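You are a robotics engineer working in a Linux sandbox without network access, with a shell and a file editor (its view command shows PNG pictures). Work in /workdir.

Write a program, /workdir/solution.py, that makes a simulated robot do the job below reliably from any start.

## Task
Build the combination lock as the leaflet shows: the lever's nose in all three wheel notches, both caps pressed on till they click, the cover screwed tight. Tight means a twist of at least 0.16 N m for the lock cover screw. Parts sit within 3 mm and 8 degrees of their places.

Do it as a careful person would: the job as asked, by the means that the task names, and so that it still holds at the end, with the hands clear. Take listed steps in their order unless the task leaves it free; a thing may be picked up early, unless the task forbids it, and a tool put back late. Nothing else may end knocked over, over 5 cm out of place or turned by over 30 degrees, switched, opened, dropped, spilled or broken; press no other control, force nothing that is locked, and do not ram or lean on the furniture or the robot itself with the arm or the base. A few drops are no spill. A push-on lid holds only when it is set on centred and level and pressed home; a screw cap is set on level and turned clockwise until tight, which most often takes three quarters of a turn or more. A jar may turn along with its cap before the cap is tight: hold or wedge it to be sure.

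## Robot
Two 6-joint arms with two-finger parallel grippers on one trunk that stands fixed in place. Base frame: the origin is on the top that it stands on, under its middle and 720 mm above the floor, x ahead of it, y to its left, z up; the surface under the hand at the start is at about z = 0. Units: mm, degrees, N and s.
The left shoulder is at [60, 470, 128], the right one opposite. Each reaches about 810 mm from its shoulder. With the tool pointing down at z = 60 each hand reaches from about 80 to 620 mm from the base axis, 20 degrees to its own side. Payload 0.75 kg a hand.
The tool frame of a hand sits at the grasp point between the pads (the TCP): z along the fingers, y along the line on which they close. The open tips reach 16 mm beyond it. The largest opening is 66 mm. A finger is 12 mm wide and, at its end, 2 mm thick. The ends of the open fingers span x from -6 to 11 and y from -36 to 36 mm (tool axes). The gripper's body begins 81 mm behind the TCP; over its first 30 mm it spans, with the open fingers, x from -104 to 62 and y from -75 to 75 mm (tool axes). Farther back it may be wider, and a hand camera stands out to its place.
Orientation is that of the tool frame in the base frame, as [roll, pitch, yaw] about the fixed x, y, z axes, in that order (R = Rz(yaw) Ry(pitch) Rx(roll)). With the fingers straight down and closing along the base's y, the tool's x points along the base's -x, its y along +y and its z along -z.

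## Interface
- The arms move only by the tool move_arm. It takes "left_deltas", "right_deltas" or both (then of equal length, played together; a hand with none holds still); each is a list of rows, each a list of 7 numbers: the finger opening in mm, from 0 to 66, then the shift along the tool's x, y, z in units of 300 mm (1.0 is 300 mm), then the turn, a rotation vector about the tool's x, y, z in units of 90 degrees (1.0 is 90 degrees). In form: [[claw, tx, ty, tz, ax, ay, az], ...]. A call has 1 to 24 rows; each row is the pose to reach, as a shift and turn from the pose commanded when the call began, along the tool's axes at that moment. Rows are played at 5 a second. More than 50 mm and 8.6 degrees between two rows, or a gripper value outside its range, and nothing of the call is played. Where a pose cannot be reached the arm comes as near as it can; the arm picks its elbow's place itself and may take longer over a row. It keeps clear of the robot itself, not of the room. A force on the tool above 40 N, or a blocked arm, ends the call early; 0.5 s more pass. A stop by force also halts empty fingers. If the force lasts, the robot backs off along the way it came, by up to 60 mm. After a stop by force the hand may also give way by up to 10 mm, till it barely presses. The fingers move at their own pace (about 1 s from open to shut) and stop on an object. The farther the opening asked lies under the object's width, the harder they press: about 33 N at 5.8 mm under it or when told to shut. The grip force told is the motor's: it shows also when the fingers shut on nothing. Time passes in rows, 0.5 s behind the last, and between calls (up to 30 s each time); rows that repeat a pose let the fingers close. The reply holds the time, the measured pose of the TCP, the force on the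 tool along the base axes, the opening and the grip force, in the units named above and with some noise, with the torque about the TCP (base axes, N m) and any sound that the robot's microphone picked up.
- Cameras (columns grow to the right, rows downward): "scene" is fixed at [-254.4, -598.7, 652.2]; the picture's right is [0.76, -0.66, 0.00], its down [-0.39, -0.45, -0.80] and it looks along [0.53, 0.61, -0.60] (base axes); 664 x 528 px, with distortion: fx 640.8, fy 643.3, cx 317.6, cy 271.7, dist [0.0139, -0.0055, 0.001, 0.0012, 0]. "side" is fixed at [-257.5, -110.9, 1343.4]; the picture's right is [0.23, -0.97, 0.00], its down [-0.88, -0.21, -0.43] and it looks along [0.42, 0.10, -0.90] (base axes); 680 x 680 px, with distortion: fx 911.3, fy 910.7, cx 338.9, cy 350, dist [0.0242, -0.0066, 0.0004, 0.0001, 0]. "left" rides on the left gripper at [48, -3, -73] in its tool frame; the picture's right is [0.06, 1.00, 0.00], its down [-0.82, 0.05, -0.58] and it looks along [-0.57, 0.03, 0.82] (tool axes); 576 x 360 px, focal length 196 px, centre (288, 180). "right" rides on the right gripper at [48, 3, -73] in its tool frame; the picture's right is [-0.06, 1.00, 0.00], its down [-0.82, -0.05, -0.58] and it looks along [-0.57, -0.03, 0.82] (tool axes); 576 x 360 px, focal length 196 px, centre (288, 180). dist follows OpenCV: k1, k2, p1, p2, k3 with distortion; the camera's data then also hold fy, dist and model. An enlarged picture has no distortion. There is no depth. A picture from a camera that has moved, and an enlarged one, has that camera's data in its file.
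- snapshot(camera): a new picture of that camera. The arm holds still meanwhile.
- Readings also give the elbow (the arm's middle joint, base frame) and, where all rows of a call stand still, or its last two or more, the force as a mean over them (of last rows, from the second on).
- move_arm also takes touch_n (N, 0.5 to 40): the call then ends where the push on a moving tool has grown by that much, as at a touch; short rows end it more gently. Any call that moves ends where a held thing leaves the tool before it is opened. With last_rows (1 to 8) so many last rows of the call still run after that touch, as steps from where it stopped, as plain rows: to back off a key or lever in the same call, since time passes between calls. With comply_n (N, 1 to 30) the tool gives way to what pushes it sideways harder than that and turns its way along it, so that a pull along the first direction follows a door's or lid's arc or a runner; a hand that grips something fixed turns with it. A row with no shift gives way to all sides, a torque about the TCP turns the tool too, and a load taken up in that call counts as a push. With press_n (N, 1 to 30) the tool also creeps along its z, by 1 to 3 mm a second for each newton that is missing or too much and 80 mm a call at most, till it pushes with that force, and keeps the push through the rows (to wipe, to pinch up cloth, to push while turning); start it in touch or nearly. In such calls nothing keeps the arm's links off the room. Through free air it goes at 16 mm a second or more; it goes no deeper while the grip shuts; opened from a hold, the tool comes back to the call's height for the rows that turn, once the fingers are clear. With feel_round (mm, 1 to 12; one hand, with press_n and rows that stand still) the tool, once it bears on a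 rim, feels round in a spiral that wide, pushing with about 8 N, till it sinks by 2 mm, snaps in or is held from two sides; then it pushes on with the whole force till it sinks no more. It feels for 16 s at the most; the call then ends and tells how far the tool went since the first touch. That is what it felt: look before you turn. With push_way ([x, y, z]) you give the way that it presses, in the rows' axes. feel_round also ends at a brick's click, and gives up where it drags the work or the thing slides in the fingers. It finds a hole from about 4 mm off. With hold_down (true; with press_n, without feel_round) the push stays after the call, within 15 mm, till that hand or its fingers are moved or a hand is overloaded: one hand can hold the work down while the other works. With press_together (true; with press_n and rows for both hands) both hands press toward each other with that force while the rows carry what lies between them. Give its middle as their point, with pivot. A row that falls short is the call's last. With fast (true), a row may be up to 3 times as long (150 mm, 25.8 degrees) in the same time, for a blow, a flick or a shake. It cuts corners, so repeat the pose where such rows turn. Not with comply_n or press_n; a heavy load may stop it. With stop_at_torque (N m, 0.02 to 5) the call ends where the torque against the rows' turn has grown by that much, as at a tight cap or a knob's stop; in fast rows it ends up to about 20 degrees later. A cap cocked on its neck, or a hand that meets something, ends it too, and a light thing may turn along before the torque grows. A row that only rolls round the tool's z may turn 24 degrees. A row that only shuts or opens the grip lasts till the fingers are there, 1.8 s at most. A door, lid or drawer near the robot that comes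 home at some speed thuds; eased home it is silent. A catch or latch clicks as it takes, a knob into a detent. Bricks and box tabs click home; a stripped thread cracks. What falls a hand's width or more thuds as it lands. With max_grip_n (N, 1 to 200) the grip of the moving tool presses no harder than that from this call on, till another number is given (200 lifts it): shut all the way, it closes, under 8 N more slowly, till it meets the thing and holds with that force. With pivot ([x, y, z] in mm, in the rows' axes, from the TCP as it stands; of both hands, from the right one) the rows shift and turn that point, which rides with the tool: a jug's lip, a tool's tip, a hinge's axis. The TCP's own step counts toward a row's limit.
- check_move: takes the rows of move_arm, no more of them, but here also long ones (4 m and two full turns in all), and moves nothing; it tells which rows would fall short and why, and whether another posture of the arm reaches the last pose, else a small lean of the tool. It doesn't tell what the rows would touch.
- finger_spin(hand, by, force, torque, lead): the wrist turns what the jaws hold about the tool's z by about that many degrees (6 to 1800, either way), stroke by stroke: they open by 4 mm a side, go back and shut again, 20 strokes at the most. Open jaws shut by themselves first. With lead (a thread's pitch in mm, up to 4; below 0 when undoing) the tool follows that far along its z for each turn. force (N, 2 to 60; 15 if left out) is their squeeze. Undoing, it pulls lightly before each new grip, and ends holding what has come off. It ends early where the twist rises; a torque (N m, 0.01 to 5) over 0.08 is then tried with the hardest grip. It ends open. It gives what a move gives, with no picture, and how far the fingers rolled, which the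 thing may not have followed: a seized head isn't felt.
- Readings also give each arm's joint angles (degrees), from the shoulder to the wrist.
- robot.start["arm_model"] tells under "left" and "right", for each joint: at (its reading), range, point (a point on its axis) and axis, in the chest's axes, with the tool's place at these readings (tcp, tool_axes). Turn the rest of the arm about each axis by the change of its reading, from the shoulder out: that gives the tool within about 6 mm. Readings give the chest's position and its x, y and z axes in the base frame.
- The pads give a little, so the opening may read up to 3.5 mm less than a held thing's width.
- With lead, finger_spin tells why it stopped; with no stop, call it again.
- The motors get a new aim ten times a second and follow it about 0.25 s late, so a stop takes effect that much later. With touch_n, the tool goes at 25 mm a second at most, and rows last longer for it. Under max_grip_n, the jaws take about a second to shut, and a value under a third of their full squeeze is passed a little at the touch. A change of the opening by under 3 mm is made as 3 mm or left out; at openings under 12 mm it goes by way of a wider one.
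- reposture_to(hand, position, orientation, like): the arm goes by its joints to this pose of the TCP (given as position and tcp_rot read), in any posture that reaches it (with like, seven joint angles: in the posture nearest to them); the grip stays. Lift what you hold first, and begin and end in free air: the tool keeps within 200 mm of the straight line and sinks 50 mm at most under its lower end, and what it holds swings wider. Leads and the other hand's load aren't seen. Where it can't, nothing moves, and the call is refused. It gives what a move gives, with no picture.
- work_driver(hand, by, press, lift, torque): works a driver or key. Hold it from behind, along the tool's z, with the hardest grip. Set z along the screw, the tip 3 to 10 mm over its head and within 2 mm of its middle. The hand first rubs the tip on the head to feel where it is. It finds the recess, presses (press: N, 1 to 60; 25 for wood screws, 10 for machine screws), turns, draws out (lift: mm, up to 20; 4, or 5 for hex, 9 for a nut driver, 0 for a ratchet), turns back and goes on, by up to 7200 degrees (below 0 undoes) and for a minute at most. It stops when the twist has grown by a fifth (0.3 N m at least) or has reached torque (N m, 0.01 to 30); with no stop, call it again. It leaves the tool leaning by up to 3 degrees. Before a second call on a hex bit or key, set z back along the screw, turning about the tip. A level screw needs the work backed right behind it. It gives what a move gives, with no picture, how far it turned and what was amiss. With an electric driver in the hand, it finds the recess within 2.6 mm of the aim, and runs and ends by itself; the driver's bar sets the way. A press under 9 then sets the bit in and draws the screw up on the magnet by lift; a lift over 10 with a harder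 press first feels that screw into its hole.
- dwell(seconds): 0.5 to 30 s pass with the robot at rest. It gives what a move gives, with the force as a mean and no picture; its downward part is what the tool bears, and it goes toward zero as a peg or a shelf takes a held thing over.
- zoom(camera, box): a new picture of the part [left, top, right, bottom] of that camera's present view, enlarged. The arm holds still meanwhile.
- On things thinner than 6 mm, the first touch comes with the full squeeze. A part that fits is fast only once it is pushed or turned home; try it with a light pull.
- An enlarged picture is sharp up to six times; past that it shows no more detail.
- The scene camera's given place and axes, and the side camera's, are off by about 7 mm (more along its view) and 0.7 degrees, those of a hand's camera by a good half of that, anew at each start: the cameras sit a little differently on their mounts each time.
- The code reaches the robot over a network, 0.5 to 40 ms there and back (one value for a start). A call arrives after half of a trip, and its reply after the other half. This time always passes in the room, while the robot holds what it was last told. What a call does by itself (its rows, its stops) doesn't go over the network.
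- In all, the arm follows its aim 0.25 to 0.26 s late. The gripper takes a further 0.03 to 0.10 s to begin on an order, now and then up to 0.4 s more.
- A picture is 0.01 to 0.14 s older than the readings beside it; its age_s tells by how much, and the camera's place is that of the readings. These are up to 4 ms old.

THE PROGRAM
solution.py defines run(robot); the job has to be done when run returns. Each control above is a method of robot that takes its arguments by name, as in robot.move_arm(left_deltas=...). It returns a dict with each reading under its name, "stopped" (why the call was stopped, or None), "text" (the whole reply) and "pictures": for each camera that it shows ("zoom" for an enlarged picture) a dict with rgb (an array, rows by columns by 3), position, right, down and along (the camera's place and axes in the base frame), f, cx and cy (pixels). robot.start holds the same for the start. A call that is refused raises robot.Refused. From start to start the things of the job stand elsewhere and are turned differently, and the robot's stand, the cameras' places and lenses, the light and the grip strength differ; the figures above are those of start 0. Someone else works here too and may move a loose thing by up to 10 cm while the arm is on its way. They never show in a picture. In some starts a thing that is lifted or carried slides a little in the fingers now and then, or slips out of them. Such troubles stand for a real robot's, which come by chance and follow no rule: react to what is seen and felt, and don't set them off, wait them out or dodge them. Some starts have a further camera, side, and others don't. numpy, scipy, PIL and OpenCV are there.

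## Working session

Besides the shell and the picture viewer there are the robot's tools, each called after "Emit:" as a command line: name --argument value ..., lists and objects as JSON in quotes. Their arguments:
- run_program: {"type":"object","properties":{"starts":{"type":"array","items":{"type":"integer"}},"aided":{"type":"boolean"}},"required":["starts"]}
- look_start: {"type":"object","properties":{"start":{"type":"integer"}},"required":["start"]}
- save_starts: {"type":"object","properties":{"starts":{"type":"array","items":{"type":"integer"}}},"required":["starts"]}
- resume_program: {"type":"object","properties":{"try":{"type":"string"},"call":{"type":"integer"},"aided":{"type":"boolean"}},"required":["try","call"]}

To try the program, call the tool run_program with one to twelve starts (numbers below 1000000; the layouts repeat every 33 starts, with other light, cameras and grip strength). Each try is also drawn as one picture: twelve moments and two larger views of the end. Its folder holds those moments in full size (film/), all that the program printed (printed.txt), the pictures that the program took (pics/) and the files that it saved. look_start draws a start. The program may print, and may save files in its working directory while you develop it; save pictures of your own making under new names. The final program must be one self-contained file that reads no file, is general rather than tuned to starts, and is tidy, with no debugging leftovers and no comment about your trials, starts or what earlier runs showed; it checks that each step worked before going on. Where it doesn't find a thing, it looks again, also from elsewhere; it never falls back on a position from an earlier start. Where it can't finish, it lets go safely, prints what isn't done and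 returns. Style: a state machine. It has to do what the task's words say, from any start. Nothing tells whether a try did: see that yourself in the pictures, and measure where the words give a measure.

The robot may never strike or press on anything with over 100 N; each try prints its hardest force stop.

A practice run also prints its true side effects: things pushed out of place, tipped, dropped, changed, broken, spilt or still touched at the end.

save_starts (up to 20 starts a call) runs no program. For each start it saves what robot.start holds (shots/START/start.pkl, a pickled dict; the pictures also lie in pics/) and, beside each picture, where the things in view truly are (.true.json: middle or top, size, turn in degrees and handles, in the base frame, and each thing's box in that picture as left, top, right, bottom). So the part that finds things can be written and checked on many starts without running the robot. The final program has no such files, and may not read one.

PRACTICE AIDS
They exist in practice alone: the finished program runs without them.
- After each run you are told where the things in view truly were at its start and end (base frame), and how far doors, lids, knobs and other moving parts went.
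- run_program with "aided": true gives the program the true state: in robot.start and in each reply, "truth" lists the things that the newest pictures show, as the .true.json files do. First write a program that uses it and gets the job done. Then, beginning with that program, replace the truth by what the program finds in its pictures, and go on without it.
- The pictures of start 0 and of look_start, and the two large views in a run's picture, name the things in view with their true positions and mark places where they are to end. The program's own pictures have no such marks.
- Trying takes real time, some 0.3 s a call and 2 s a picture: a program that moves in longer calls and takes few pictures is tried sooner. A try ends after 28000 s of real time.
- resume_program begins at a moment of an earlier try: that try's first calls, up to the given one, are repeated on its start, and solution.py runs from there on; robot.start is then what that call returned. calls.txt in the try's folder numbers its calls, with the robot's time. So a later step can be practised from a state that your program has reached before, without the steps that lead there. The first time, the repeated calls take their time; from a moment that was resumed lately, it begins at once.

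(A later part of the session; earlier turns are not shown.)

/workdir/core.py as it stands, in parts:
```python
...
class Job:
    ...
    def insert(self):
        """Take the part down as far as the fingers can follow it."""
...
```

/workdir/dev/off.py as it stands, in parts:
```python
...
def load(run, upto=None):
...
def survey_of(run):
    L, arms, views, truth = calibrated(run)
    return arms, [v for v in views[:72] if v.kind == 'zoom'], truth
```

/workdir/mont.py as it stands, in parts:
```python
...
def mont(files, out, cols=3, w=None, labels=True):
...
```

```bash
cd /workdir && cat src/80_job.py dev/off.py dev/h.py dev/log.py dev/e8.py dev/e9.py dev/prep.py
```

```text
# ---------------------------------------------------------------- the job

NUDGES = [(-1.3, 0), (1.3, 0), (0, 1.3), (0, -1.3), (0, 0), (-2.6, 0), (2.6, 0), (-1.5, 1.8), (1.5, -1.8), (-1.5, -1.8), (1.5, 1.8)]


class Job:
    """The state machine: every state is a method that returns the next one."""

    def __init__(self, robot):
        self.link = Link(robot)
        self.arms = self.left, self.right = Arm(self.link, 'left'), Arm(self.link, 'right')
        self.parts = leaflet()
        self.base = self.ground = self.space = self.part = self.move = self.held = None

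    # ------------------------------------------------------------ helpers

    def others(self, part=None):
        return [(BASE, self.base)] + [p.placed for p in self.parts if p.pose is not None and p is not part]

    def travel(self, arm, T, load=()):
        """Take the hand, and the points of what it holds, to a pose by a clear way."""
        if not arm.in_step:
            arm.regain_step()
        points = np.vstack([hand_points(arm.opening if len(load) == 0 else self.move.width), *load])
        path = self.space.route(arm, arm.inverse(T), points)
        arm.trim = np.zeros(6)
        if not arm.follow((path[:1], 25), (path[1:-1], 40), (path[-2:-1], 40), (path[-1:], 18)):
            raise Trouble('the arm was stopped on its way')

    def park(self, arm):
        T = shift(300, -380 * arm.sign, 230) @ rot(Z, 25 * arm.sign) @ DOWN
        if norm(arm.pose[:3, 3] - T[:3, 3]) > 30:
            self.travel(arm, T)

    def rise(self, arm, height):
        start = arm.forward(arm.aim)
        if not arm.go(shift(z=height) @ start, 12):
            raise Trouble('the arm was stopped while rising')

    def look(self, arm, shape, pose, margin):
        return take_view(arm, (apply(pose, shape.corners)[:, None] + margin * np.vstack([np.eye(3), -np.eye(3)])).reshape(-1, 3))

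    def check_hold(self):
        width = self.move.arm.read('grip_width')
        if not -4.5 < width - self.move.width < 1.5:
            raise Trouble(f'the {self.part.name} is not in the fingers')

    def carry(self, goal):
        load = apply(self.held, self.part.shape.corners)
        self.travel(self.move.arm, goal @ inv(self.held), [load])
        self.check_hold()

    def let_go(self):
        arm = self.move.arm
        arm.grip(jaw_opening(self.move.width))
        self.held = None
        self.rise(arm, HOVER)

    # ------------------------------------------------------------ states

    def choose(self):
        self.part = next((part for part in self.parts if not part.fitted), None)
        return self.plan if self.part else None

    def plan(self):
        self.space = Space(self.ground, self.others(self.part))
        task = self.space, self.arms, self.part.kind, self.part.pose, self.base @ self.part.target
        self.move = plan_move(*task, [])
        if self.move.cost > 2 * MOVE_COST:
            self.move = plan_move(*task, self.space.clearings(4))
        if not np.isfinite(self.move.cost):
            raise Trouble(f'no grip leads the {self.part.name} to its place')
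        self.part.pose = self.move.start
        m = self.move; note('PLAN', self.part.name, m.arm.side, round(m.cost, 1), 'final' if m.final else m.goal[:3, 3], 'tilts', [round(float(angle_between((p @ m.grip)[:3, 2], -UP))) for p in (m.start, m.goal)], m.arm.inverse(m.start @ m.grip).round(), m.arm.inverse(m.goal @ m.grip).round(), 'pt', inv(m.grip)[:3, 3]) #dev
        return self.pick

    def pick(self):
        part, move, arm = self.part, self.move, self.move.arm
        self.park(self.arms[arm is self.left])
        if part.kind is cover and move.final:
            self.travel(arm, shift(z=HOVER + 14) @ move.goal @ move.grip)
            arm.land(shift(z=HOVER) @ move.goal @ move.grip, 1.0, tries=1)
            seat = inv(self.base) @ move.goal
            self.sight_lock(arm)
            move.goal = self.base @ seat
        hover = shift(z=HOVER) @ part.pose @ move.grip
        arm.opening = jaw_opening(move.width)
        self.travel(arm, shift(z=14) @ hover)
        arm.land(hover, 1.0, tries=1)
        view = self.look(arm, *part.placed, 8)
        found = fit(part.shape, part.pose, [view], (3, 3, 0.7, 0.3, 0.3, 4), 2.5, others=self.others(part))
        part.pose = found.pose
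        grasp = part.pose @ move.grip
        clear = apply(part.pose, part.shape.corners)[:, Z].max() - apply(grasp, (0, 0, FINGER_TIP))[Z] + 3
        arm.land(grasp, 1.3, clear, tries=3)
        arm.grip(0)
        miss = apply(inv(arm.pose), grasp[:3, 3]) * (1, 0, 1)
        note('  grip', arm.read('grip_width'), arm.read('grip_force'), 'miss', miss) #dev
        self.check_hold()
        self.held = self.gripped = shift(*miss) @ inv(move.grip)
        self.rise(arm, HOVER)
        return self.align if move.final else self.set_down

    def set_down(self):
        move, arm = self.move, self.move.arm
        self.carry(shift(z=24) @ move.goal)
        arm.land(shift(z=8) @ move.goal @ inv(self.held), 2.0, tries=2)
        arm.go(move.goal @ inv(self.held), 3)
        self.part.pose = arm.pose @ self.held
        self.let_go()
        return self.plan

    def sight_lock(self, arm, *views):
        """Correct the lock's place by a picture from where the hand is."""
        views = [self.look(arm, BASE, self.base, 0), *views]
        found = fit(BASE, self.base, views, (2, 2, 0.02, 0.002, 0.002, 0.6), 2.0, others=self.others(), slack=0.05)
        if found.seen > 80:
            self.base = found.pose
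        for part in self.parts:
            if part.fitted:
                part.pose = self.base @ part.seat

    def sight_held(self):
        """Measure how the part sits in the fingers, and where the lock is."""
        part, arm = self.part, self.move.arm
        part.pose = arm.pose @ self.held
        view = self.look(arm, *part.placed, 10)
        view.gap = self.move.width + 2
        if part.kind is not cover:
            self.sight_lock(arm, view)
        fits = [fit(part.shape, shift(z=-slid) @ view.tool @ self.gripped, [view], (1.0, 0.15, 0.6, 0.3, 1.5, 1.5), 1.5, axes=view.tool)
                for slid in (0, 3, 6)]
        found = max(zip(fits, (0, 0.03, 0.04)), key=lambda pair: pair[0].score - pair[1])[0]
        note('  HELD', pose_step(inv(view.tool) @ found.pose @ inv(self.gripped)), [round(f.score, 2) for f in fits]) #dev
        self.held = inv(view.tool) @ found.pose

    def home(self, height=0.0):
        """The tool's pose with the held part over its seat."""
        return shift(*self.nudge, height) @ self.base @ self.seat @ inv(self.held)

    def height(self):
        """How far the held part is above its seat."""
        return (self.move.arm.pose @ self.held - self.base @ self.seat)[Z, 3]

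    def lower(self, height):
        """Lower the held part; tells whether it went along."""
        arm = self.move.arm
        moved = arm.go(self.home(height), 3)
        note('  push', round(height, 1), arm.pose[:3, 3] - self.home(height)[:3, 3], arm.read('wrist_force'), arm.read('grip_width')) #dev
        self.check_hold()
        return moved and self.height() < height + 3

    def align(self):
        part, arm = self.part, self.move.arm
        self.seat = shift(z=-part.drop) @ inv(self.base) @ self.move.goal
        self.nudge, self.pecks = np.zeros(2), 0
        self.carry(shift(z=part.entry + 26) @ self.base @ self.seat)
        arm.land(self.home(part.entry + 12), 1.0, tries=1)
        self.sight_held()
        return self.enter

    def enter(self):
        """Bring the part onto its pin or into its hole."""
        part, arm = self.part, self.move.arm
        arm.land(self.home(part.entry + 3), 0.8)
        self.clicks = self.link.clicks
        if self.lower(part.entry - 5) or self.height() < part.entry - 2:
            return self.press if part.kind in (post_cap, lever_cap) else self.insert
        return self.peck

    def peck(self):
        """Lift off the rim and aim a little to the side."""
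        arm = self.move.arm
        if self.pecks == len(NUDGES):
            raise Trouble(f'the {self.part.name} does not find its way in')
        arm.go(self.home(self.part.entry + 12), 6)
        if not arm.in_step:
            arm.regain_step()
        self.sight_held()
        ahead = heading(arm.pose[:3, X])
        self.nudge = apply(rot(Z, ahead), (*NUDGES[self.pecks], 0))[:2]
        self.pecks += 1
        note('  PECK', self.nudge) #dev
        return self.enter

    def press(self):
        """Push a cap on until it clicks."""
        for depth in (1, 4, 7, 10, 13):
            if self.link.clicks > self.clicks:
                break
            self.lower(-depth)
        if self.link.clicks == self.clicks:
            return self.peck
        self.move.arm.go(self.home(self.height()), 5)
        return self.release

    def insert(self):
        """Take the part down as far as the fingers can follow it."""
        part, arm = self.part, self.move.arm
        lifts = np.arange(0, part.drop + 3, 0.5)
        free = np.isfinite(self.space.crowding(shift(z=lifts - 0.8) @ self.home(), hand_points(jaw_opening(self.move.width))))
        lowest = lifts[free.argmax()] if free.any() else part.drop
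        for height in np.r_[np.arange(self.height() - 8, lowest + 2, -8), lowest]:
            if not self.lower(height) and not self.wiggle(height):
                break
        return self.release

    def wiggle(self, height):
        """Turn and rock the part a little while it is pushed down; tells whether it came free."""
        arm, axis = self.move.arm, self.base @ self.seat
        height = max(height, self.height() - 5)
        for turn, x, y in ((3, 0, 0), (-3, 0, 0), (0, 1.5, 0), (0, -1.5, 0), (0, 0, 1.5), (0, 0, -1.5), (6, 0, 0), (-6, 0, 0)):
            arm.go(axis @ shift(x, y) @ rot(Z, turn) @ inv(axis) @ self.home(height), 2)
            note('  wiggle', turn, x, y, self.height() - height, arm.read('wrist_force')) #dev
            if self.height() < height + 2:
                return self.lower(height)
        return False

    def release(self):
        part, arm = self.part, self.move.arm
        self.let_go()
        part.pose, part.fitted = self.base @ part.seat, True
        close = self.look(arm, *part.placed, 8)
        self.sight_lock(arm, close)
        found = fit(part.shape, self.base @ part.seat, [close], (0.3, 0.3, 3, 1, 1, 4), 2.5, others=self.others(part))
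        note('SEATED', part.name, pose_step(inv(self.base @ part.seat) @ found.pose), round(found.score, 2)) #dev
        if part.kind is bolt:
            found = fit(part.shape, self.base @ part.seat, [close], (0.7, 0.7, 0.05, 0.02, 0.02, 1), 1.5, others=self.others(part))
            change = inv(self.base) @ found.pose @ inv(part.seat)
            note('BOLT', pose_step(inv(self.base @ part.seat) @ found.pose)) #dev
            for rider in self.parts:
                if rider.kind in (bolt, lever, lever_cap):
                    rider.seat = shift(*apply(change, rider.seat[:3, 3]) - rider.seat[:3, 3]) @ rider.seat
        return self.choose

    def run(self, state):
        while state:
            state = state()
"""offline access to logged runs"""
import pickle, glob, os, time, sys
from core import *
np.set_printoptions(precision=2, suppress=True, linewidth=200)
class _R: pass
def load(run, upto=None):
    if not run.startswith('/'): run = '/workdir/runs/' + run
    L = pickle.load(open(run + '/log.pkl', 'rb'))
    R = _R(); R.start = L[0][2]; link = Link(R); arms = [Arm(link, 'left'), Arm(link, 'right')]
    fs = sorted((f for f in glob.glob(run + '/pics/*.png') if '/000_' not in f), key=lambda f: int(os.path.basename(f).split('_')[0]))
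    files = dict(zip([i for i, l in enumerate(L) if l[0] in ('snapshot', 'zoom')], fs))
    views = []; truth = {}
    for i, (n, kw, r) in enumerate(L[:upto]):
        if 'left_position' in r: link.reading = r
        for t in r.get('truth') or []:
            key = t['name']
            if key in ('wheel spacer', 'lock cover screw'):
                k = 0
                while f'{key}{k}' in truth and norm(np.subtract(truth[f'{key}{k}']['centre'], t['centre'])) > 5: k += 1
                key = f'{key}{k}'
            truth.setdefault(key, t)
        if n in ('snapshot', 'zoom') and kw['camera'] in ('left', 'right'):
            p = dict(list(r['pictures'].values())[0]); p['rgb'] = cv2.imread(files[i])[..., ::-1].copy()
            v = View(arms[kw['camera'] == 'right'], p); v.i = i; v.kind = n; views.append(v)
    return L, arms, views, truth
def calibrated(run):
    L, arms, views, truth = load(run); f = f'/workdir/runs/{run}/cal.pkl'
    if not os.path.exists(f):
        Z_ = [v for v in views[:72] if v.kind == 'zoom']; e = calibrate(arms, Z_)
        pickle.dump(([(a.offset, a.mount) for a in arms], {v.i: v.correction for v in Z_}, e), open(f, 'wb'))
    A, C, e = pickle.load(open(f, 'rb'))
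    for a, (o, m) in zip(arms, A): a.offset, a.mount = o, m
    for v in views: v.correction = C.get(v.i, C.get(v.i + 1, np.eye(4))); v.update()
    return L, arms, views, truth
from mont import mont
def overlay(view, items, k=1, col=(0,255,0), crop=None):
    im = cv2.resize(np.clip(view.rgb[..., ::-1]*min(2.,110/np.median(view.rgb)),0,255).astype('uint8'), None, fx=k, fy=k, interpolation=cv2.INTER_CUBIC); allp = []
    for shape, pose in items:
        P, px, n, sc = seen_edges(shape, pose, view, [it for it in items if it[0] is not shape]); allp.append(px)
        for p, d in zip((px + .5) * k - .5, n):
            t = np.array([-d[1], d[0]]) * 1.5
            cv2.line(im, tuple(((p - t) * 16).astype(int)), tuple(((p + t) * 16).astype(int)), col, 1, cv2.LINE_AA, 4)
    if crop and len(np.vstack(allp)):
        allp = np.vstack(allp) * k; c = (allp.min(0) + allp.max(0)) / 2; r = np.ptp(allp, axis=0).max() / 2 * 1.25 + 8
        M = np.array([[1, 0, r - c[0]], [0, 1, r - c[1]]]) * crop / (2 * r); im = cv2.warpAffine(im, M, (crop, crop), flags=cv2.INTER_LINEAR)
    return im
def measure(make, par, pose, views, spread, reach=2, fixed=(), others=(), slack=.3, rounds=14, end=.2):
    """fit pose and dimensions"""
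    par = dict(par); keys = [k for k in par if k not in fixed]; p0 = np.array([par[k] for k in keys], float) + np.arange(1, len(keys) + 1) ** 2 * 1.3e-4 + .003
    frame = shift(*pose[:3, 3]); st = np.zeros(6 + 2 * len(views) + len(keys)); K = len(keys)
    stiff = 1 / np.r_[spread, np.full(2 * len(views), slack), np.full(K, 2.)] ** 2
    def build(s): return make(**{**par, **dict(zip(keys, p0 + s[len(s) - K:]))}), frame @ small_pose(s[:6]) @ inv(frame) @ pose
    for blur in list(np.geomspace(reach, end, rounds)) + [end] * 3:
        sh, T = build(st); N = np.diag(stiff); g = -stiff * st; alt = []
        for j in list(range(6)) + list(range(len(st) - K, len(st))):
            s = st.copy(); s[j] += 1e-4; alt.append((j, *build(s)))
        sc_all = []
        for i, v in enumerate(views):
            P, px, n, sc = seen_edges(sh, T, v, others)
            if len(P) < 6: continue
            full = apply(T, sh.outline(apply(inv(T), v.eye))[0]); idx = np.array([np.argmin(norm(full - p, axis=1)) for p in P])
            w = np.hypot(blur * sc, .8); off, s_ = find_edges(v, px + sc[:, None] * st[6 + 2 * i:8 + 2 * i], n, w)
            J = np.zeros((len(P), len(st))); J[:, 6 + 2 * i:8 + 2 * i] = n
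            for j, s2, T2 in alt:
                f2 = apply(T2, s2.outline(apply(inv(T2), v.eye))[0])
                if len(f2) == len(full): J[:, j] = ((v.project(f2[idx])[0] - px) * n).sum(1) / sc / 1e-4
            W = s_ * (sc / w) ** 2; N += J.T @ (W[:, None] * J); g += J.T @ (W * off / sc); sc_all.append(s_)
        st += np.linalg.solve(N, g)
    sd = np.sqrt(np.diag(inv(N)))
    print(' '.join(f'{k}={a:.2f}({b:.2f})' for k, a, b in zip(keys, p0 + st[len(st) - K:], sd[len(st) - K:])), 'score %.2f' % np.concatenate(sc_all).mean())
    sh, T = build(st); print('  pose', pose_step(T), 'drift', np.std(st[6:6 + 2 * len(views)]))
    return sh, T
def use_cal(arms, views, run):
    A, C, e = pickle.load(open(f'/workdir/runs/{run}/cal.pkl', 'rb'))
    for a, (o, m) in zip(arms, A): a.offset, a.mount = o, m
    for v in views: v.update()
def tri(obs):
    A = np.zeros((3, 3)); b = np.zeros(3)
    for v, px in obs:
        d = unit(v.on_plane(px, 0) - v.eye); M = np.eye(3) - np.outer(d, d); A += M; b += M @ v.eye
    return np.linalg.solve(A, b)
SH = {'brass lock wheel': WHEEL, 'steel lock wheel': WHEEL, 'copper lock wheel': WHEEL, 'wheel spacer': SPACER, 'drive disc': DISC, 'lock bolt': BOLT, 'lock lever': LEVER,
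      'relock spring': SPRING, 'relock plunger': PLUNGER, 'lock cover': COVER, 'post cap': POST_CAP, 'lever cap': LEVER_CAP, 'lock cover screw': SCREW}
STARTS = (0, 1, 3, 7, 8, 9, 11, 13, 16, 19, 20, 22)
def crops(views, p, r=45, n=4, size=300):
    p = np.array(p, float); c = []
    for v in views:
        px, d = v.project(p)
        if d > 50 and v.inside(px, 25) and not finger_shape(round(v.width, 1)).hides(apply(inv(v.tool), p[None]), apply(inv(v.tool), v.eye), 3)[0]: c.append((v.focal / d, v, px))
    c.sort(key=lambda x: -x[0]); out = []
    for sc, v, px in c[:n]:
        k = size / (2 * r * sc); M = np.array([[k, 0, size / 2 - k * px[0]], [0, k, size / 2 - k * px[1]]])
        out.append(cv2.warpAffine(np.clip(v.rgb[..., ::-1] * min(2., 110 / np.median(v.rgb)), 0, 255).astype('uint8'), M, (size, size), flags=cv2.INTER_CUBIC))
    return out + [np.zeros((size, size, 3), 'uint8')] * (n - len(out))
def state_views(run, state):
    """arms from a saved state, views of the run keyed by log index"""
    run = '/workdir/runs/' + run; d = pickle.load(open(f'{run}/state_{state}.pkl', 'rb')); L = pickle.load(open(run + '/log.pkl', 'rb'))
    R = _R(); R.start = pickle.load(open('/workdir/shots/0/start.pkl', 'rb')); link = Link(R); arms = [Arm(link, 'left'), Arm(link, 'right')]
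    for a, v in zip(arms, d['arms']): vars(a).update(v)
    fs = sorted((f for f in glob.glob(run + '/pics/*.png') if '/000_' not in f), key=lambda f: int(os.path.basename(f).split('_')[0]))
    idx = [i for i, l in enumerate(L) if l[0] in ('snapshot', 'zoom')]; files = dict(zip(idx, fs[len(fs) - len(idx):])); views = {}
    for i, (n, kw, r) in enumerate(L):
        if 'left_position' in r: link.reading = r
        if n in ('snapshot', 'zoom') and kw['camera'] in ('left', 'right'):
            p = dict(list(r['pictures'].values())[0]); p['rgb'] = cv2.imread(files[i])[..., ::-1].copy(); views[i] = View(arms[kw['camera'] == 'right'], p)
    return d, arms, views
RUNS = [f'026_start{s}' for s in (2, 4, 5, 6, 10, 12, 14, 15, 16, 17, 18, 21)] + [f'008_start{s}' for s in STARTS if s != 16]
def survey_of(run):
    L, arms, views, truth = calibrated(run)
    return arms, [v for v in views[:72] if v.kind == 'zoom'], truth
_fit = fit; _ov = [0]
def _name(shape): return next((k for k, v in globals().items() if v is shape and k.isupper()), '?')
def fit(shape, pose, views, spread, reach, axes=np.eye(4), others=(), slack=0.3):
    f = _fit(shape, pose, views, spread, reach, axes, others, slack)
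    if len(views) <= 2 and _name(shape) != '?':
        fr = make_pose(apply(pose, shape.middle), axes[:3, :3]); _ov[0] += 1
        note('  fit', _ov[0], _name(shape), pose_step(inv(fr) @ f.pose @ inv(pose) @ fr), 'score %.2f n %d' % (f.score, f.seen))
        v = views[0]; im = np.clip(v.rgb[..., ::-1] * min(2., 110 / np.median(v.rgb)), 0, 255).astype('uint8').copy()
        P, px, n, sc = seen_edges(shape, f.pose, v, others)
        for p in px: cv2.circle(im, tuple((p * 16).astype(int)), 10, (0, 255, 0), -1, cv2.LINE_AA, 4)
        cv2.putText(im, f'{_ov[0]} {_name(shape)} {f.score:.2f}', (4, 18), 0, .6, (0, 255, 255), 2); cv2.imwrite(f'ov{_ov[0]:03d}.jpg', im)
    return f
def known_job(robot, start=0):
    job = Job(Logged(robot)); K = pickle.loads(KNOWN)[start]
    for a, (o, m) in zip(job.arms, K['cal']): a.offset, a.mount = o, m; a.aim = a.joints
    job.base = K['base']
    for p in job.parts: p.pose = K['poses'][p.name]
    job.ground = np.zeros(MAP_SHAPE, np.float32)
    def block(x0, x1, y0, y1, h):
        (i0, i1), (j0, j1) = map_cells(np.array([[x0, y0], [x1, y1]])); job.ground[i0:i1, j0:j1] = h
    block(280, 515, 215, 400, 10); block(208, 370, -260, -62, 10); block(400, 600, -560, -270, 100); block(220, 380, -480, -345, 60); block(410, 470, -260, -40, 30)
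    block(545, 700, -600, 800, 400); block(-200, 700, 548, 800, 1000); block(-45, 45, -45, 45, 66); block(-200, 25, -30, 30, 1000)
    return job
ARM_KEYS = ('offset', 'trim', 'opening', 'command', 'aim', 'in_step', 'lens', 'frame', 'told_mount', 'mount')
def save_state(job, tag, offset=0):
    n = len(LOG) - 1 + offset; m = job.move
    d = dict(reading=_strip(job.link.reading), arms=[{k: getattr(a, k) for k in ARM_KEYS} for a in job.arms],
             parts=[{k: v for k, v in vars(p).items() if k != 'kind'} for p in job.parts], part=job.part and job.parts.index(job.part),
             move=m and dict(vars(m), arm=job.arms.index(m.arm)), n=n,
             rest={k: v for k, v in vars(job).items() if isinstance(v, (np.ndarray, int, float, str, type(None))) and k not in ('part', 'move', 'space')})
    d['rest']['ground'] = job.ground.astype(np.float16)
    pickle.dump(d, open(f'state_{n}.pkl', 'wb')); note('STATE', n, tag)
def load_state(robot, path):
    d = pickle.load(open('/workdir/runs/' + path, 'rb')); real = robot.start
    class Pre: start = pickle.load(open('/workdir/shots/0/start.pkl', 'rb'))
    job = Job(Pre); job.link.robot = Logged(robot); job.link.reading = real if 'left_position' in real else d['reading']
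    vars(job).update(d['rest']); job.ground = job.ground.astype(np.float32)
    for a, v in zip(job.arms, d['arms']): vars(a).update(v)
    if len(d['parts']) > len(job.parts): job.parts.append(Part('screwdriver', driver, np.eye(4), 0))
    for p, v in zip(job.parts, d['parts']): vars(p).update(v)
    if d['part'] is not None: job.part = job.parts[d['part']]
    if d['move']: job.move = Move(**dict(d['move'], arm=job.arms[d['move']['arm']]))
    job.space = Space(job.ground, job.others(job.part))
    return job, d['n']
def drive(job, state, until=lambda: False, offset=0):
    try:
        while state and not until():
            if state.__name__ in ('choose', 'enter', 'release', 'tighten'): save_state(job, state.__name__ + ' ' + (job.part.name if job.part else ''), offset)
            state = state()
    finally:
        save_log()
import pickle, time
np.set_printoptions(precision=2, suppress=True, linewidth=200)
LOG = []
def _strip(r):
    d = {k: v for k, v in r.items() if k != 'pictures'}
    d['pictures'] = {c: {k: v for k, v in p.items() if k != 'rgb'} for c, p in (r.get('pictures') or {}).items()}
    return d
class Logged:
    def __init__(s, robot):
        s.robot = robot; s.start = robot.start; s.Refused = robot.Refused
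        LOG.append(('start', {}, _strip(robot.start)))
    def __getattr__(s, name):
        def f(**kw):
            r = getattr(s.robot, name)(**kw); LOG.append((name, kw, _strip(r)))
            extra = [l for l in r.get('text', '').splitlines() if l.split(':')[0].split('_')[0] not in ('left', 'right', 't', 'chest position', 'chest axes') and 'allow a turn' not in l]
            if extra and name not in ('zoom', 'snapshot'): note('  >>', name, ' | '.join(extra)[:400])
            return r
        return f
def save_log(): pickle.dump(LOG, open('log.pkl', 'wb'))
_out = None
def note(*a):
    global _out
    if _out is None: _out = open('notes.txt', 'a')
    print(f'[{len(LOG)-1}]', *a, file=_out, flush=True)
def run(robot):
    job, n = load_state(robot, '012_start0/state_175.pkl')
    job.base = shift(277.1, 72.2, -0.6) @ rot(Z, -89.9)
    for p, q in zip(job.parts, leaflet()):
        p.seat, p.mouth = q.seat, q.mouth
        if p.fitted: p.pose = job.base @ p.seat
    drive(job, job.choose, lambda: job.parts[-2].fitted, n)
    save_state(job, 'end', n)
def run(robot):
    link = Link(Logged(robot)); arms = L, R = Arm(link, 'left'), Arm(link, 'right')
    try:
        L.regain_step(); R.regain_step()
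        R.follow(([R.inverse(parking(R))], 40))
        for arm in arms:
            for q in survey_postures(arm, 0):
                if not arm.follow(([q], 40)): note('STOP', q); arm.regain_step()
                link.call('zoom', camera=arm.side, box=(SURVEY_BOX * np.tile(arm.frame, 2)).astype(int).tolist())
            arm.follow(([arm.inverse(parking(arm))], 40))
        link.call('snapshot', camera='scene')
    finally:
        save_log()
"""offline: calibration + truth-seeded part poses for the aided harness -> dev/known.pkl"""
from dev.off import *
NAMES = {'brass wheel': 'brass lock wheel', 'steel wheel': 'steel lock wheel', 'copper wheel': 'copper lock wheel', 'spacer 1': 'wheel spacer0', 'spacer 2': 'wheel spacer1', 'spacer 3': 'wheel spacer2',
  'drive disc': 'drive disc', 'post cap': 'post cap', 'bolt': 'lock bolt', 'lever': 'lock lever', 'lever cap': 'lever cap', 'spring': 'relock spring', 'plunger': 'relock plunger', 'cover': 'lock cover', 'screw 1': 'lock cover screw0', 'screw 2': 'lock cover screw1'}
if __name__ == '__main__':
    L, arms, views, truth = calibrated('008_start0'); vs = [v for v in views[:72] if v.kind == 'zoom']
    base = fit(BASE, shift(277.2, 72.1, 0) @ rot(Z, -90), vs, [4, 4, 1, .1, .1, 2], 3.); print(pose_step(base.pose), base.score)
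    poses = {}; ims = []
    for p in leaflet():
        t = truth[NAMES[p.name]]; best = None
        rest = p.kind.rests[0]; z0 = max(t['foot_top_z'][0], 0)
        for yaw in (range(0, 360, 30) if p.kind is screw else (t['yaw'], t['yaw'] + 180) if p.kind is lever else (t['yaw'],)):
            T = shift(t['centre'][0] - 1.3, t['centre'][1] + .5, z0) @ rot(Z, yaw) @ rest
            f = fit(p.shape, T, vs, [3, 3, .7, .01, .01, 15 if p.kind is screw else .01 if p.kind.round else 3], 2.5)
            if best is None or f.score > best.score: best = f
        poses[p.name] = best.pose; print(p.name, pose_step(best.pose), round(best.score, 2), t['yaw'], heading(best.pose[:3, 0]))
        v = max(vs, key=lambda v: len(seen_edges(p.shape, best.pose, v)[0]) / norm(v.eye - best.pose[:3, 3])); ims.append(overlay(v, [(p.shape, best.pose)], k=3, crop=220))
    mont(ims, 'pics/m1.png', 8)
    pickle.dump({0: dict(cal=[(a.offset, a.mount) for a in arms], base=base.pose, poses=poses)}, open('dev/known.pkl', 'wb'))
```

```bash
cd /workdir && cat dev/e10.py; echo ------; tail -60 runs/019_start0/solution.py; echo ------; tail -32 runs/021_start0/solution.py; echo -----; tail -30 runs/025_start0/solution.py; cat mont.py build.py; ls /tmp/mos_* | head -30
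```

```text
def take_over(job, move, back):
    part, giver, taker = job.part, job.move.arm, move.arm
    pose = giver.pose @ job.held
    wait = pose @ move.grip @ shift(z=-back)
    taker.opening = jaw_opening(move.width) + 4
    job.travel(taker, shift(z=14) @ wait)
    taker.land(wait, 1.0, tries=1)
    pose = giver.pose @ job.held
    view = job.look(taker, DRIVER, pose, 10)
    fingers = [(finger_shape(round(giver.read('grip_width'), 1)), giver.pose)]
    pose = fit(DRIVER, pose, [view], (2, 2, 2, 2, 2, 0.01), 3, axes=pose, others=fingers).pose
    note('in giver', pose_step(inv(giver.pose @ job.held) @ pose))
    job.held = inv(giver.pose) @ pose
    grasp = pose @ move.grip
    taker.go(grasp @ shift(z=-back), 8)
    taker.go(grasp @ shift(z=-25), 8); note('near', pose_step(inv(grasp) @ taker.pose))
    taker.learn_trim(1.0)
    taker.go(grasp, 5); note('there', pose_step(inv(giver.pose @ job.held @ move.grip) @ taker.pose))
    job.link.call('snapshot', camera='scene'); job.link.call('snapshot', camera=giver.side)
    pose = giver.pose @ job.held
    held = inv(taker.pose) @ pose
    note('grip', taker.grip(0), taker.read('grip_force'), pose_step(inv(giver.pose @ job.held @ move.grip) @ taker.pose), giver.read('wrist_force'), taker.read('wrist_force'))
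    giver.grip(jaw_opening(job.move.width) + 4)
    giver.go(giver.forward(giver.aim) @ shift(z=-(70 if back > 80 else 110)), 12)
    job.move = move; job.held = job.gripped = inv(move.grip)
    note('width', taker.read('grip_width'))
    job.park(giver)
def run(robot):
    job, n = load_state(robot, '021_start0/state_515.pkl'); arm = job.move.arm
    try:
        arm.grip(20); arm.go(shift(z=45) @ arm.forward(arm.aim), 8)
        (i0, i1), (j0, j1) = map_cells(np.array([[405, -280], [475, -30]])); job.ground[i0:i1, j0:j1] = np.where(job.ground[i0:i1, j0:j1] == 30, 0, job.ground[i0:i1, j0:j1])
        job.part.pose = job.base @ shift(*PILLARS[0], 85); job.part.fitted = True
        job.parts.append(Part('screwdriver', driver, np.eye(4), 0)); job.part = part = job.parts[-1]
        part.pose = make_pose([446.8249, -272.2, 4.0187], np.array([[-0.0031, -0.9983, -0.0584], [0.0539, -0.0585, 0.9968], [-0.9985, -0.0001, 0.054]]))
        M = shift(300, 0, 210) @ rot(Z, 90) @ rot(Y, 60) @ shift(z=-120)
        job.space = Space(job.ground, job.others(part))
        job.move = m = plan_move(job.space, [job.right], driver, part.pose, M, []); part.pose = m.start
        note('PLAN', m.cost, m.arm.inverse(m.start @ m.grip), m.arm.inverse(m.goal @ m.grip))
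        job.pick()
        job.carry(shift(z=14) @ m.goal); m.arm.land(m.goal @ inv(job.held), 2, tries=1)
        G = min((rot(Z, a) @ AXIAL_GRIP for a in (90, 270)), key=lambda G: abs(job.left.inverse(m.goal @ G)[5]))
        take_over(job, Move(job.left, m.goal, m.goal, G, HANDLE_WIDTH, True, 0), 100)
        save_state(job, 'handed', n)
        arm = job.left; screw_pose = job.parts[-3].pose
        head = apply(screw_pose, (0, 0, 4.1)); way = heading(head - arm.shoulder)
        P = shift(*head) @ rot(Z, way) @ rot(Y, -3) @ rot(Z, np.arange(0, 360, 10.))
        P = P[np.nanargmin(abs(arm.inverse(P @ inv(job.held))[:, 5]))]
        note('q', arm.inverse(P @ inv(job.held)), arm.inverse(shift(z=30) @ P @ inv(job.held)))
        load = apply(job.held, DRIVER.corners)
        arm.follow(([arm.inverse(shift(z=40) @ rot(Z, 0) @ shift(*-30 * unit((head - arm.shoulder)[:2])) @ P @ inv(job.held))], 25))
        arm.land(shift(z=14) @ P @ inv(job.held), 1, tries=1)
        v1 = job.look(arm, DRIVER, arm.pose @ job.held, 10); v2 = take_view(arm, head + 22 * np.vstack([np.eye(3), -np.eye(3)]))
        for v in (v1, v2): v.gap = 34
        f = fit(DRIVER, v1.tool @ job.held, [v1, v2], (2, 1, 2, 1.5, 2, 0.01), 4, axes=v1.tool, slack=.05)
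        f = fit(DRIVER, f.pose, [v2, v1], (2, 1, 2, 1.5, 2, 0.01), 1, axes=v1.tool, slack=.05)
        job.held = inv(v1.tool) @ f.pose; note('held', job.held)
        f2 = fit(SCREW, screw_pose, [v2], (2, 2, .3, .1, .1, .1), 2.5, others=[job.parts[13].placed, (DRIVER, f.pose)])
        head = apply(f2.pose, (0, 0, 4.1))
        T = P @ inv(job.gripped); T[:3, 3] += head - (T @ job.held)[:3, 3]
        arm.land(shift(z=5) @ T, 0.8); take_view(arm, head + 22 * np.vstack([np.eye(3), -np.eye(3)]))
        save_state(job, 'aimed', n)
        t0 = job.link.reading['t']
        r = job.link.call('work_driver', hand='left', by=360, press=10, lift=4, torque=0.3)
        note(r['text'], job.link.reading['t'] - t0, (arm.pose @ job.held)[:3, 3] - head)
        take_view(arm, head + 22 * np.vstack([np.eye(3), -np.eye(3)])); job.link.call('snapshot', camera='scene')
    finally:
        save_log()
------
        cv2.putText(im, f'{_ov[0]} {_name(shape)} {f.score:.2f}', (4, 18), 0, .6, (0, 255, 255), 2); cv2.imwrite(f'ov{_ov[0]:03d}.jpg', im)
    return f
def known_job(robot, start=0):
    job = Job(Logged(robot)); K = pickle.loads(KNOWN)[start]
    for a, (o, m) in zip(job.arms, K['cal']): a.offset, a.mount = o, m; a.aim = a.joints
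    job.base = K['base']
    for p in job.parts: p.pose = K['poses'][p.name]
    job.ground = np.zeros(MAP_SHAPE, np.float32)
    def block(x0, x1, y0, y1, h):
        (i0, i1), (j0, j1) = map_cells(np.array([[x0, y0], [x1, y1]])); job.ground[i0:i1, j0:j1] = h
    block(280, 515, 215, 400, 10); block(208, 370, -260, -62, 10); block(400, 600, -560, -270, 100); block(220, 380, -480, -345, 60); block(410, 470, -260, -40, 30)
    block(545, 700, -600, 800, 400); block(-200, 700, 548, 800, 1000); block(-45, 45, -45, 45, 66); block(-200, 25, -30, 30, 1000)
    return job
ARM_KEYS = ('offset', 'trim', 'opening', 'command', 'aim', 'in_step', 'lens', 'frame', 'told_mount', 'mount')
def save_state(job, tag, offset=0):
    n = len(LOG) - 1 + offset; m = job.move
    d = dict(reading=_strip(job.link.reading), arms=[{k: getattr(a, k) for k in ARM_KEYS} for a in job.arms],
             parts=[{k: v for k, v in vars(p).items() if k != 'kind'} for p in job.parts], part=job.part and job.parts.index(job.part),
             move=m and dict(vars(m), arm=job.arms.index(m.arm)), n=n,
             rest={k: v for k, v in vars(job).items() if isinstance(v, (np.ndarray, int, float, str, type(None))) and k not in ('part', 'move', 'space')})
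    d['rest']['ground'] = job.ground.astype(np.float16)
    pickle.dump(d, open(f'state_{n}.pkl', 'wb')); note('STATE', n, tag)
def load_state(robot, path):
    d = pickle.load(open('/workdir/runs/' + path, 'rb')); real = robot.start
    class Pre: start = pickle.load(open('/workdir/shots/0/start.pkl', 'rb'))
    job = Job(Pre); job.link.robot = Logged(robot); job.link.reading = real if 'left_position' in real else d['reading']
    vars(job).update(d['rest']); job.ground = job.ground.astype(np.float32)
    for a, v in zip(job.arms, d['arms']): vars(a).update(v)
    for p, v in zip(job.parts, d['parts']): vars(p).update(v)
    if d['part'] is not None: job.part = job.parts[d['part']]
    if d['move']: job.move = Move(**dict(d['move'], arm=job.arms[d['move']['arm']]))
    job.space = Space(job.ground, job.others(job.part))
    return job, d['n']
def drive(job, state, until=lambda: False, offset=0):
    try:
        while state and not until():
            if state.__name__ in ('choose', 'enter', 'release', 'tighten'): save_state(job, state.__name__ + ' ' + (job.part.name if job.part else ''), offset)
            state = state()
    finally:
        save_log()


def run(robot):
    job, n = load_state(robot, '018_start0/state_422.pkl'); arm = job.move.arm; part = job.part
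    note('diverged?', arm.pose[:3,3] - arm.forward(arm.aim)[:3,3], arm.read('grip_width'))
    cov = job.parts[13]
    arm.land(shift(0, 0, 0) @ job.home(30), 1.0, tries=1); part.pose = arm.pose @ job.held
    v = job.look(arm, COVER, cov.pose, 5)
    f = fit(COVER, cov.pose, [v], (2, 2, 1, .3, .3, .6), 2.5, others=[part.placed]); cov.pose = f.pose
    job.base = cov.pose @ inv(cov.seat)
    arm.land(job.home(part.entry + 3), 0.6)
    for h in (1, -2, -5, -8, -11):
        ok = job.lower(h); note('height', job.height())
        if job.height() > h + 5: break
    job.look(arm, SCREW, arm.pose @ job.held, 10)
    save_state(job, 'pushed', n)
    arm.go(job.home(job.height() - 1), 3); pose = arm.pose @ job.held
    arm.grip(20); arm.go(shift(z=30) @ arm.forward(arm.aim), 8)
    v = job.look(arm, SCREW, pose, 10); f = fit(SCREW, pose, [v], (1, 1, 2, 8, 8, .1), 2.5); note('stands', pose_step(inv(job.base @ job.seat) @ f.pose))
    save_state(job, 'released', n); save_log()
------
    if d['move']: job.move = Move(**dict(d['move'], arm=job.arms[d['move']['arm']]))
    job.space = Space(job.ground, job.others(job.part))
    return job, d['n']
def drive(job, state, until=lambda: False, offset=0):
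    try:
        while state and not until():
            if state.__name__ in ('choose', 'enter', 'release', 'tighten'): save_state(job, state.__name__ + ' ' + (job.part.name if job.part else ''), offset)
            state = state()
    finally:
        save_log()


def run(robot):
    job, n = load_state(robot, '020_start0/state_443.pkl'); arm = job.move.arm; part = job.part
    T = arm.forward(arm.aim); P0 = T[:3, 3].copy(); pose = job.base @ shift(*PILLARS[0], 90.5)
    def roll(to, step=20, **kw):
        k = int(abs(to - arm.aim[5]) / step) + 1; d = np.linspace(0, to - arm.aim[5], k + 1)[1:]
        c = arm.command + d[:, None] * np.eye(6)[5]; arm.aim[5] = to
        return arm.send(list(c), **kw)
    for stroke in range(10):
        arm.grip(20); roll(-150)
        z = max(-0.83 * stroke, -5.0)
        Tn = arm.forward(arm.aim); Tn[:3, 3] = P0 + (0, 0, z); arm.go(Tn, 2)
        e0 = arm.pose[:3, 3] - P0
        v = job.look(arm, SCREW, pose, 10); f = fit(SCREW, shift(z=z) @ pose, [v], (.1, .1, 3, .1, .1, .1), 2.5)
        w = arm.grip(0); tq = []
        for to in (-140, -50, 50, 150):
            roll(to); tq.append((arm.read('torque')[2], round(arm.joints[5] - to, 2)))
        note('stroke', stroke, e0, w, arm.read('grip_force'), tq, arm.pose[:3, 3] - P0, arm.read('wrist_force'))
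        save_state(job, 'spun', n)
    arm.grip(20); arm.go(shift(z=30) @ arm.forward(arm.aim), 8); job.look(arm, SCREW, pose, 14)
    save_log()
-----
    return job, d['n']
def drive(job, state, until=lambda: False, offset=0):
    try:
        while state and not until():
            if state.__name__ in ('choose', 'enter', 'release', 'tighten'): save_state(job, state.__name__ + ' ' + (job.part.name if job.part else ''), offset)
            state = state()
    finally:
        save_log()


def run(robot):
    job, n = load_state(robot, '023_start0/state_548.pkl'); arm = job.left
    try:
        T = shift(z=-5) @ arm.forward(arm.aim); P = T @ job.held; head = P[:3, 3]
        def show(tag):
            note(tag, 'tip', (arm.pose @ job.held)[:3, 3] - head, 'j6', round(arm.joints[5], 1), arm.read('wrist_force'), arm.read('torque'), arm.read('grip_width'))
        def pic(): take_view(arm, head + 22 * np.vstack([np.eye(3), -np.eye(3)]))
        arm.go(shift(z=-12) @ T, 3); show('in 12'); pic()
        for thr in (0.22, 0.3, 0.4, 0.5, 0.7):
            turn = abs(arm.joints[5])
            poses = shift(z=-12) @ P @ rot(Z, -turn - np.arange(3, 73, 3.)) @ inv(job.held)
            if turn > 95: break
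            done = arm.send([arm.command_for(q) for q in arm.inverse(poses)], stop_at_torque=thr)
            if done: arm.aim = arm.inverse(poses[-1])
            show(f'thr {thr} done {done}'); pic()
            if not done:
                arm.go(shift(z=-12) @ P @ rot(Z, -abs(arm.joints[5]) + 3) @ inv(job.held), 3); show('again')
        arm.go(shift(z=15) @ P @ rot(Z, -abs(arm.joints[5]) + 3) @ inv(job.held), 4); show('out'); pic(); take_view(arm)
    finally:
        save_log()
import sys, cv2, numpy as np
def mont(files, out, cols=3, w=None, labels=True):
    ims=[cv2.imread(f) if isinstance(f,str) else f for f in files]
    if w: ims=[cv2.resize(i,(w,int(i.shape[0]*w/i.shape[1])),interpolation=cv2.INTER_AREA if w<i.shape[1] else cv2.INTER_CUBIC) for i in ims]
    H=max(i.shape[0] for i in ims); W=max(i.shape[1] for i in ims)
    rows=(len(ims)+cols-1)//cols
    M=np.zeros((rows*H,cols*W,3),np.uint8)
    for k,i in enumerate(ims):
        y,x=(k//cols)*H,(k%cols)*W
        M[y:y+i.shape[0],x:x+i.shape[1]]=i
        if labels and isinstance(files[k],str): cv2.putText(M,files[k][-32:],(x+3,y+14),0,0.45,(0,255,255),1)
    cv2.imwrite(out,M)
if __name__=='__main__':
    mont(sys.argv[4:],sys.argv[1],int(sys.argv[2]),int(sys.argv[3]) or None)
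"""python3 build.py [dev files...]  -> solution.py; lines that end in #dev are left out of the final build"""
import glob, sys
text = ''.join(open(f).read() for f in sorted(glob.glob('/workdir/src/*.py'))).rstrip() + '\n'
open('/workdir/core.py', 'w').write(text + 'def note(*a): pass\n')
if len(sys.argv) == 1:
    text = ''.join(l for l in text.splitlines(True) if not l.rstrip().endswith('#dev'))
for f in sys.argv[1:]:
    text += '\n\n' + open(f).read()
open('/workdir/solution.py', 'w').write(text)
print(len(text.splitlines()), 'lines')
/tmp/mos_008_start0.npz
/tmp/mos_008_start1.npz
/tmp/mos_008_start11.npz
/tmp/mos_008_start13.npz
/tmp/mos_008_start19.npz
/tmp/mos_008_start20.npz
/tmp/mos_008_start22.npz
/tmp/mos_008_start3.npz
/tmp/mos_008_start7.npz
/tmp/mos_008_start8.npz
/tmp/mos_008_start9.npz
/tmp/mos_026_start10.npz
/tmp/mos_026_start12.npz
/tmp/mos_026_start14.npz
/tmp/mos_026_start15.npz
/tmp/mos_026_start16.npz
/tmp/mos_026_start17.npz
/tmp/mos_026_start18.npz
/tmp/mos_026_start2.npz
/tmp/mos_026_start21.npz
/tmp/mos_026_start4.npz
/tmp/mos_026_start5.npz
/tmp/mos_026_start6.npz
```

View /workdir/start0/pics/000_scene.png

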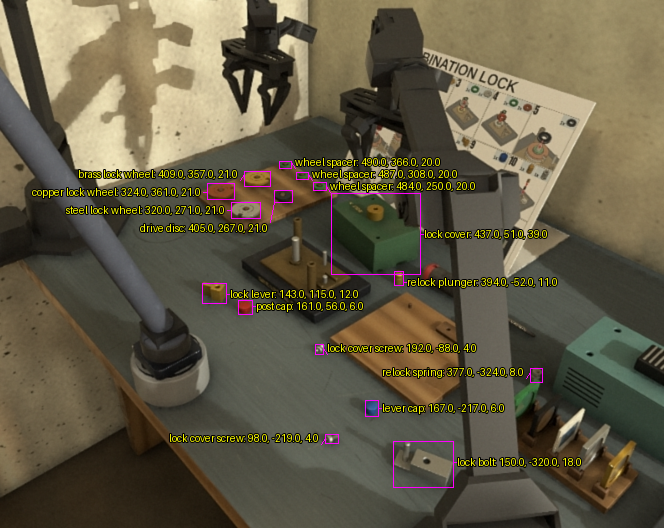

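```bash
cd /workdir && cat > /tmp/m1.py <<'EOF'
from dev.off import *
ims=[]
for r in ('026_start2','026_start16','008_start8','026_start21'):
    d=np.load(f'/tmp/mos_{r}.npz'); m=d['h10'].astype(np.float32); print(r,m.shape,np.nanmin(m),np.nanmax(m))
    m=np.nan_to_num(m); m=m*100/np.median(m[m>0]); im=np.clip(m[::-1,::-1,::-1],0,255).astype('uint8')[70:500,60:820]
    ims.append(im)
mont(ims,'pics/m1.png',2)
EOF
PYTHONPATH=. python3 /tmp/m1.py; python3 - <<'EOF'
import sys; sys.path.insert(0,'/workdir')
from dev.off import *
arms,views,truth=survey_of('026_start2')
for k,t in truth.items(): print(k,t)
print(views[0].rgb.shape, views[0].focal)
EOF
```

```text
brass lock wheel {'name': 'brass lock wheel', 'centre': [344.0, 376.0, 21.0], 'size': [54.0, 54.0, 5.0], 'yaw': -66.0, 'tilt': 0, 'foot_top_z': [18.0, 23.0]}
wheel spacer0 {'name': 'wheel spacer', 'centre': [425.0, 373.0, 20.0], 'size': [25.0, 25.0, 4.0], 'yaw': -101.0, 'tilt': 0, 'foot_top_z': [18.0, 22.0]}
steel lock wheel {'name': 'steel lock wheel', 'centre': [244.0, 304.0, 21.0], 'size': [54.0, 54.0, 5.0], 'yaw': -161.0, 'tilt': 0, 'foot_top_z': [18.0, 23.0]}
wheel spacer1 {'name': 'wheel spacer', 'centre': [414.0, 316.0, 20.0], 'size': [25.0, 25.0, 4.0], 'yaw': -101.0, 'tilt': 0, 'foot_top_z': [18.0, 22.0]}
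copper lock wheel {'name': 'copper lock wheel', 'centre': [261.0, 393.0, 21.0], 'size': [54.0, 54.0, 5.0], 'yaw': -31.0, 'tilt': 0, 'foot_top_z': [18.0, 23.0]}
wheel spacer2 {'name': 'wheel spacer', 'centre': [403.0, 259.0, 20.0], 'size': [25.0, 25.0, 4.0], 'yaw': -101.0, 'tilt': 0, 'foot_top_z': [18.0, 22.0]}
drive disc {'name': 'drive disc', 'centre': [327.0, 288.0, 21.0], 'size': [35.0, 35.0, 6.0], 'yaw': -101.0, 'tilt': 0, 'foot_top_z': [18.0, 24.0]}
lock bolt {'name': 'lock bolt', 'centre': [51.0, -109.0, 18.0], 'size': [65.0, 24.0, 36.0], 'yaw': 146.0, 'tilt': 0, 'foot_top_z': [0.0, 37.0]}
lock lever {'name': 'lock lever', 'centre': [363.0, -314.0, 12.0], 'size': [35.0, 18.0, 23.0], 'yaw': -73.0, 'tilt': 0, 'foot_top_z': [0.0, 23.0]}
relock spring {'name': 'relock spring', 'centre': [301.0, -173.0, 18.0], 'size': [12.0, 12.0, 16.0], 'yaw': -64.0, 'tilt': 0, 'foot_top_z': [10.0, 26.0]}
relock plunger {'name': 'relock plunger', 'centre': [73.0, 113.0, 11.0], 'size': [14.0, 13.0, 22.0], 'yaw': 57.0, 'tilt': 0, 'foot_top_z': [0.0, 22.0]}
lock cover {'name': 'lock cover', 'centre': [437.0, 65.0, 39.0], 'size': [138.0, 92.0, 78.0], 'yaw': -168.0, 'tilt': 0, 'foot_top_z': [0.0, 78.0]}
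post cap {'name': 'post cap', 'centre': [339.0, -164.0, 16.0], 'size': [21.0, 21.0, 12.0], 'yaw': 31.0, 'tilt': 0, 'foot_top_z': [10.0, 23.0]}
lever cap {'name': 'lever cap', 'centre': [146.0, -69.0, 6.0], 'size': [16.0, 16.0, 12.0], 'yaw': -73.0, 'tilt': 0, 'foot_top_z': [0.0, 13.0]}
lock cover screw0 {'name': 'lock cover screw', 'centre': [405.0, -34.0, 4.0], 'size': [11.0, 11.0, 16.0], 'yaw': -136.0, 'tilt': 75, 'foot_top_z': [-3.0, 12.0]}
lock cover screw1 {'name': 'lock cover screw', 'centre': [311.0, -81.0, 14.0], 'size': [11.0, 11.0, 16.0], 'yaw': 4.0, 'tilt': 75, 'foot_top_z': [7.0, 22.0]}
(360, 576, 3) 391.2Traceback (most recent call last):
  File "/tmp/m1.py", line 1, in <module>
    from dev.off import *
  File "/workdir/dev/off.py", line 3, in <module>
    from core import *
  File "/workdir/core.py", line 11, in <module>
    import cv2
ModuleNotFoundError: No module named 'cv2'
```

View /workdir/pics/m1.png

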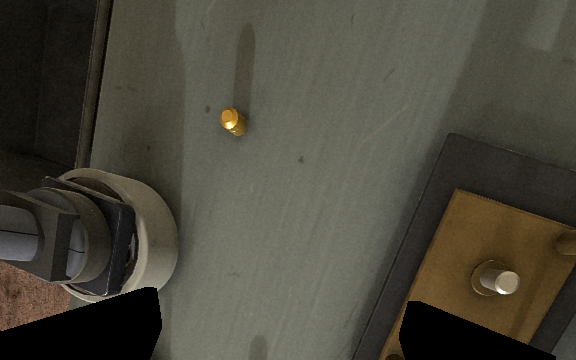

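```bash
cd /workdir && echo $PYTHONPATH; cat > /workdir/py <<'EOF'
#!/bin/bash
export OMP_NUM_THREADS=1 OPENBLAS_NUM_THREADS=1 PYTHONPATH=/workdir:$PYTHONPATH
cd /workdir; exec python3 "$@"
EOF
chmod +x py; ./py /tmp/m1.py
```

```text
026_start2 (560, 880, 3) 3.0 255.0
026_start16 (560, 880, 3) 1.0 234.0
008_start8 (560, 880, 3) 0.0 255.0
026_start21 (560, 880, 3) 2.0 255.0
```

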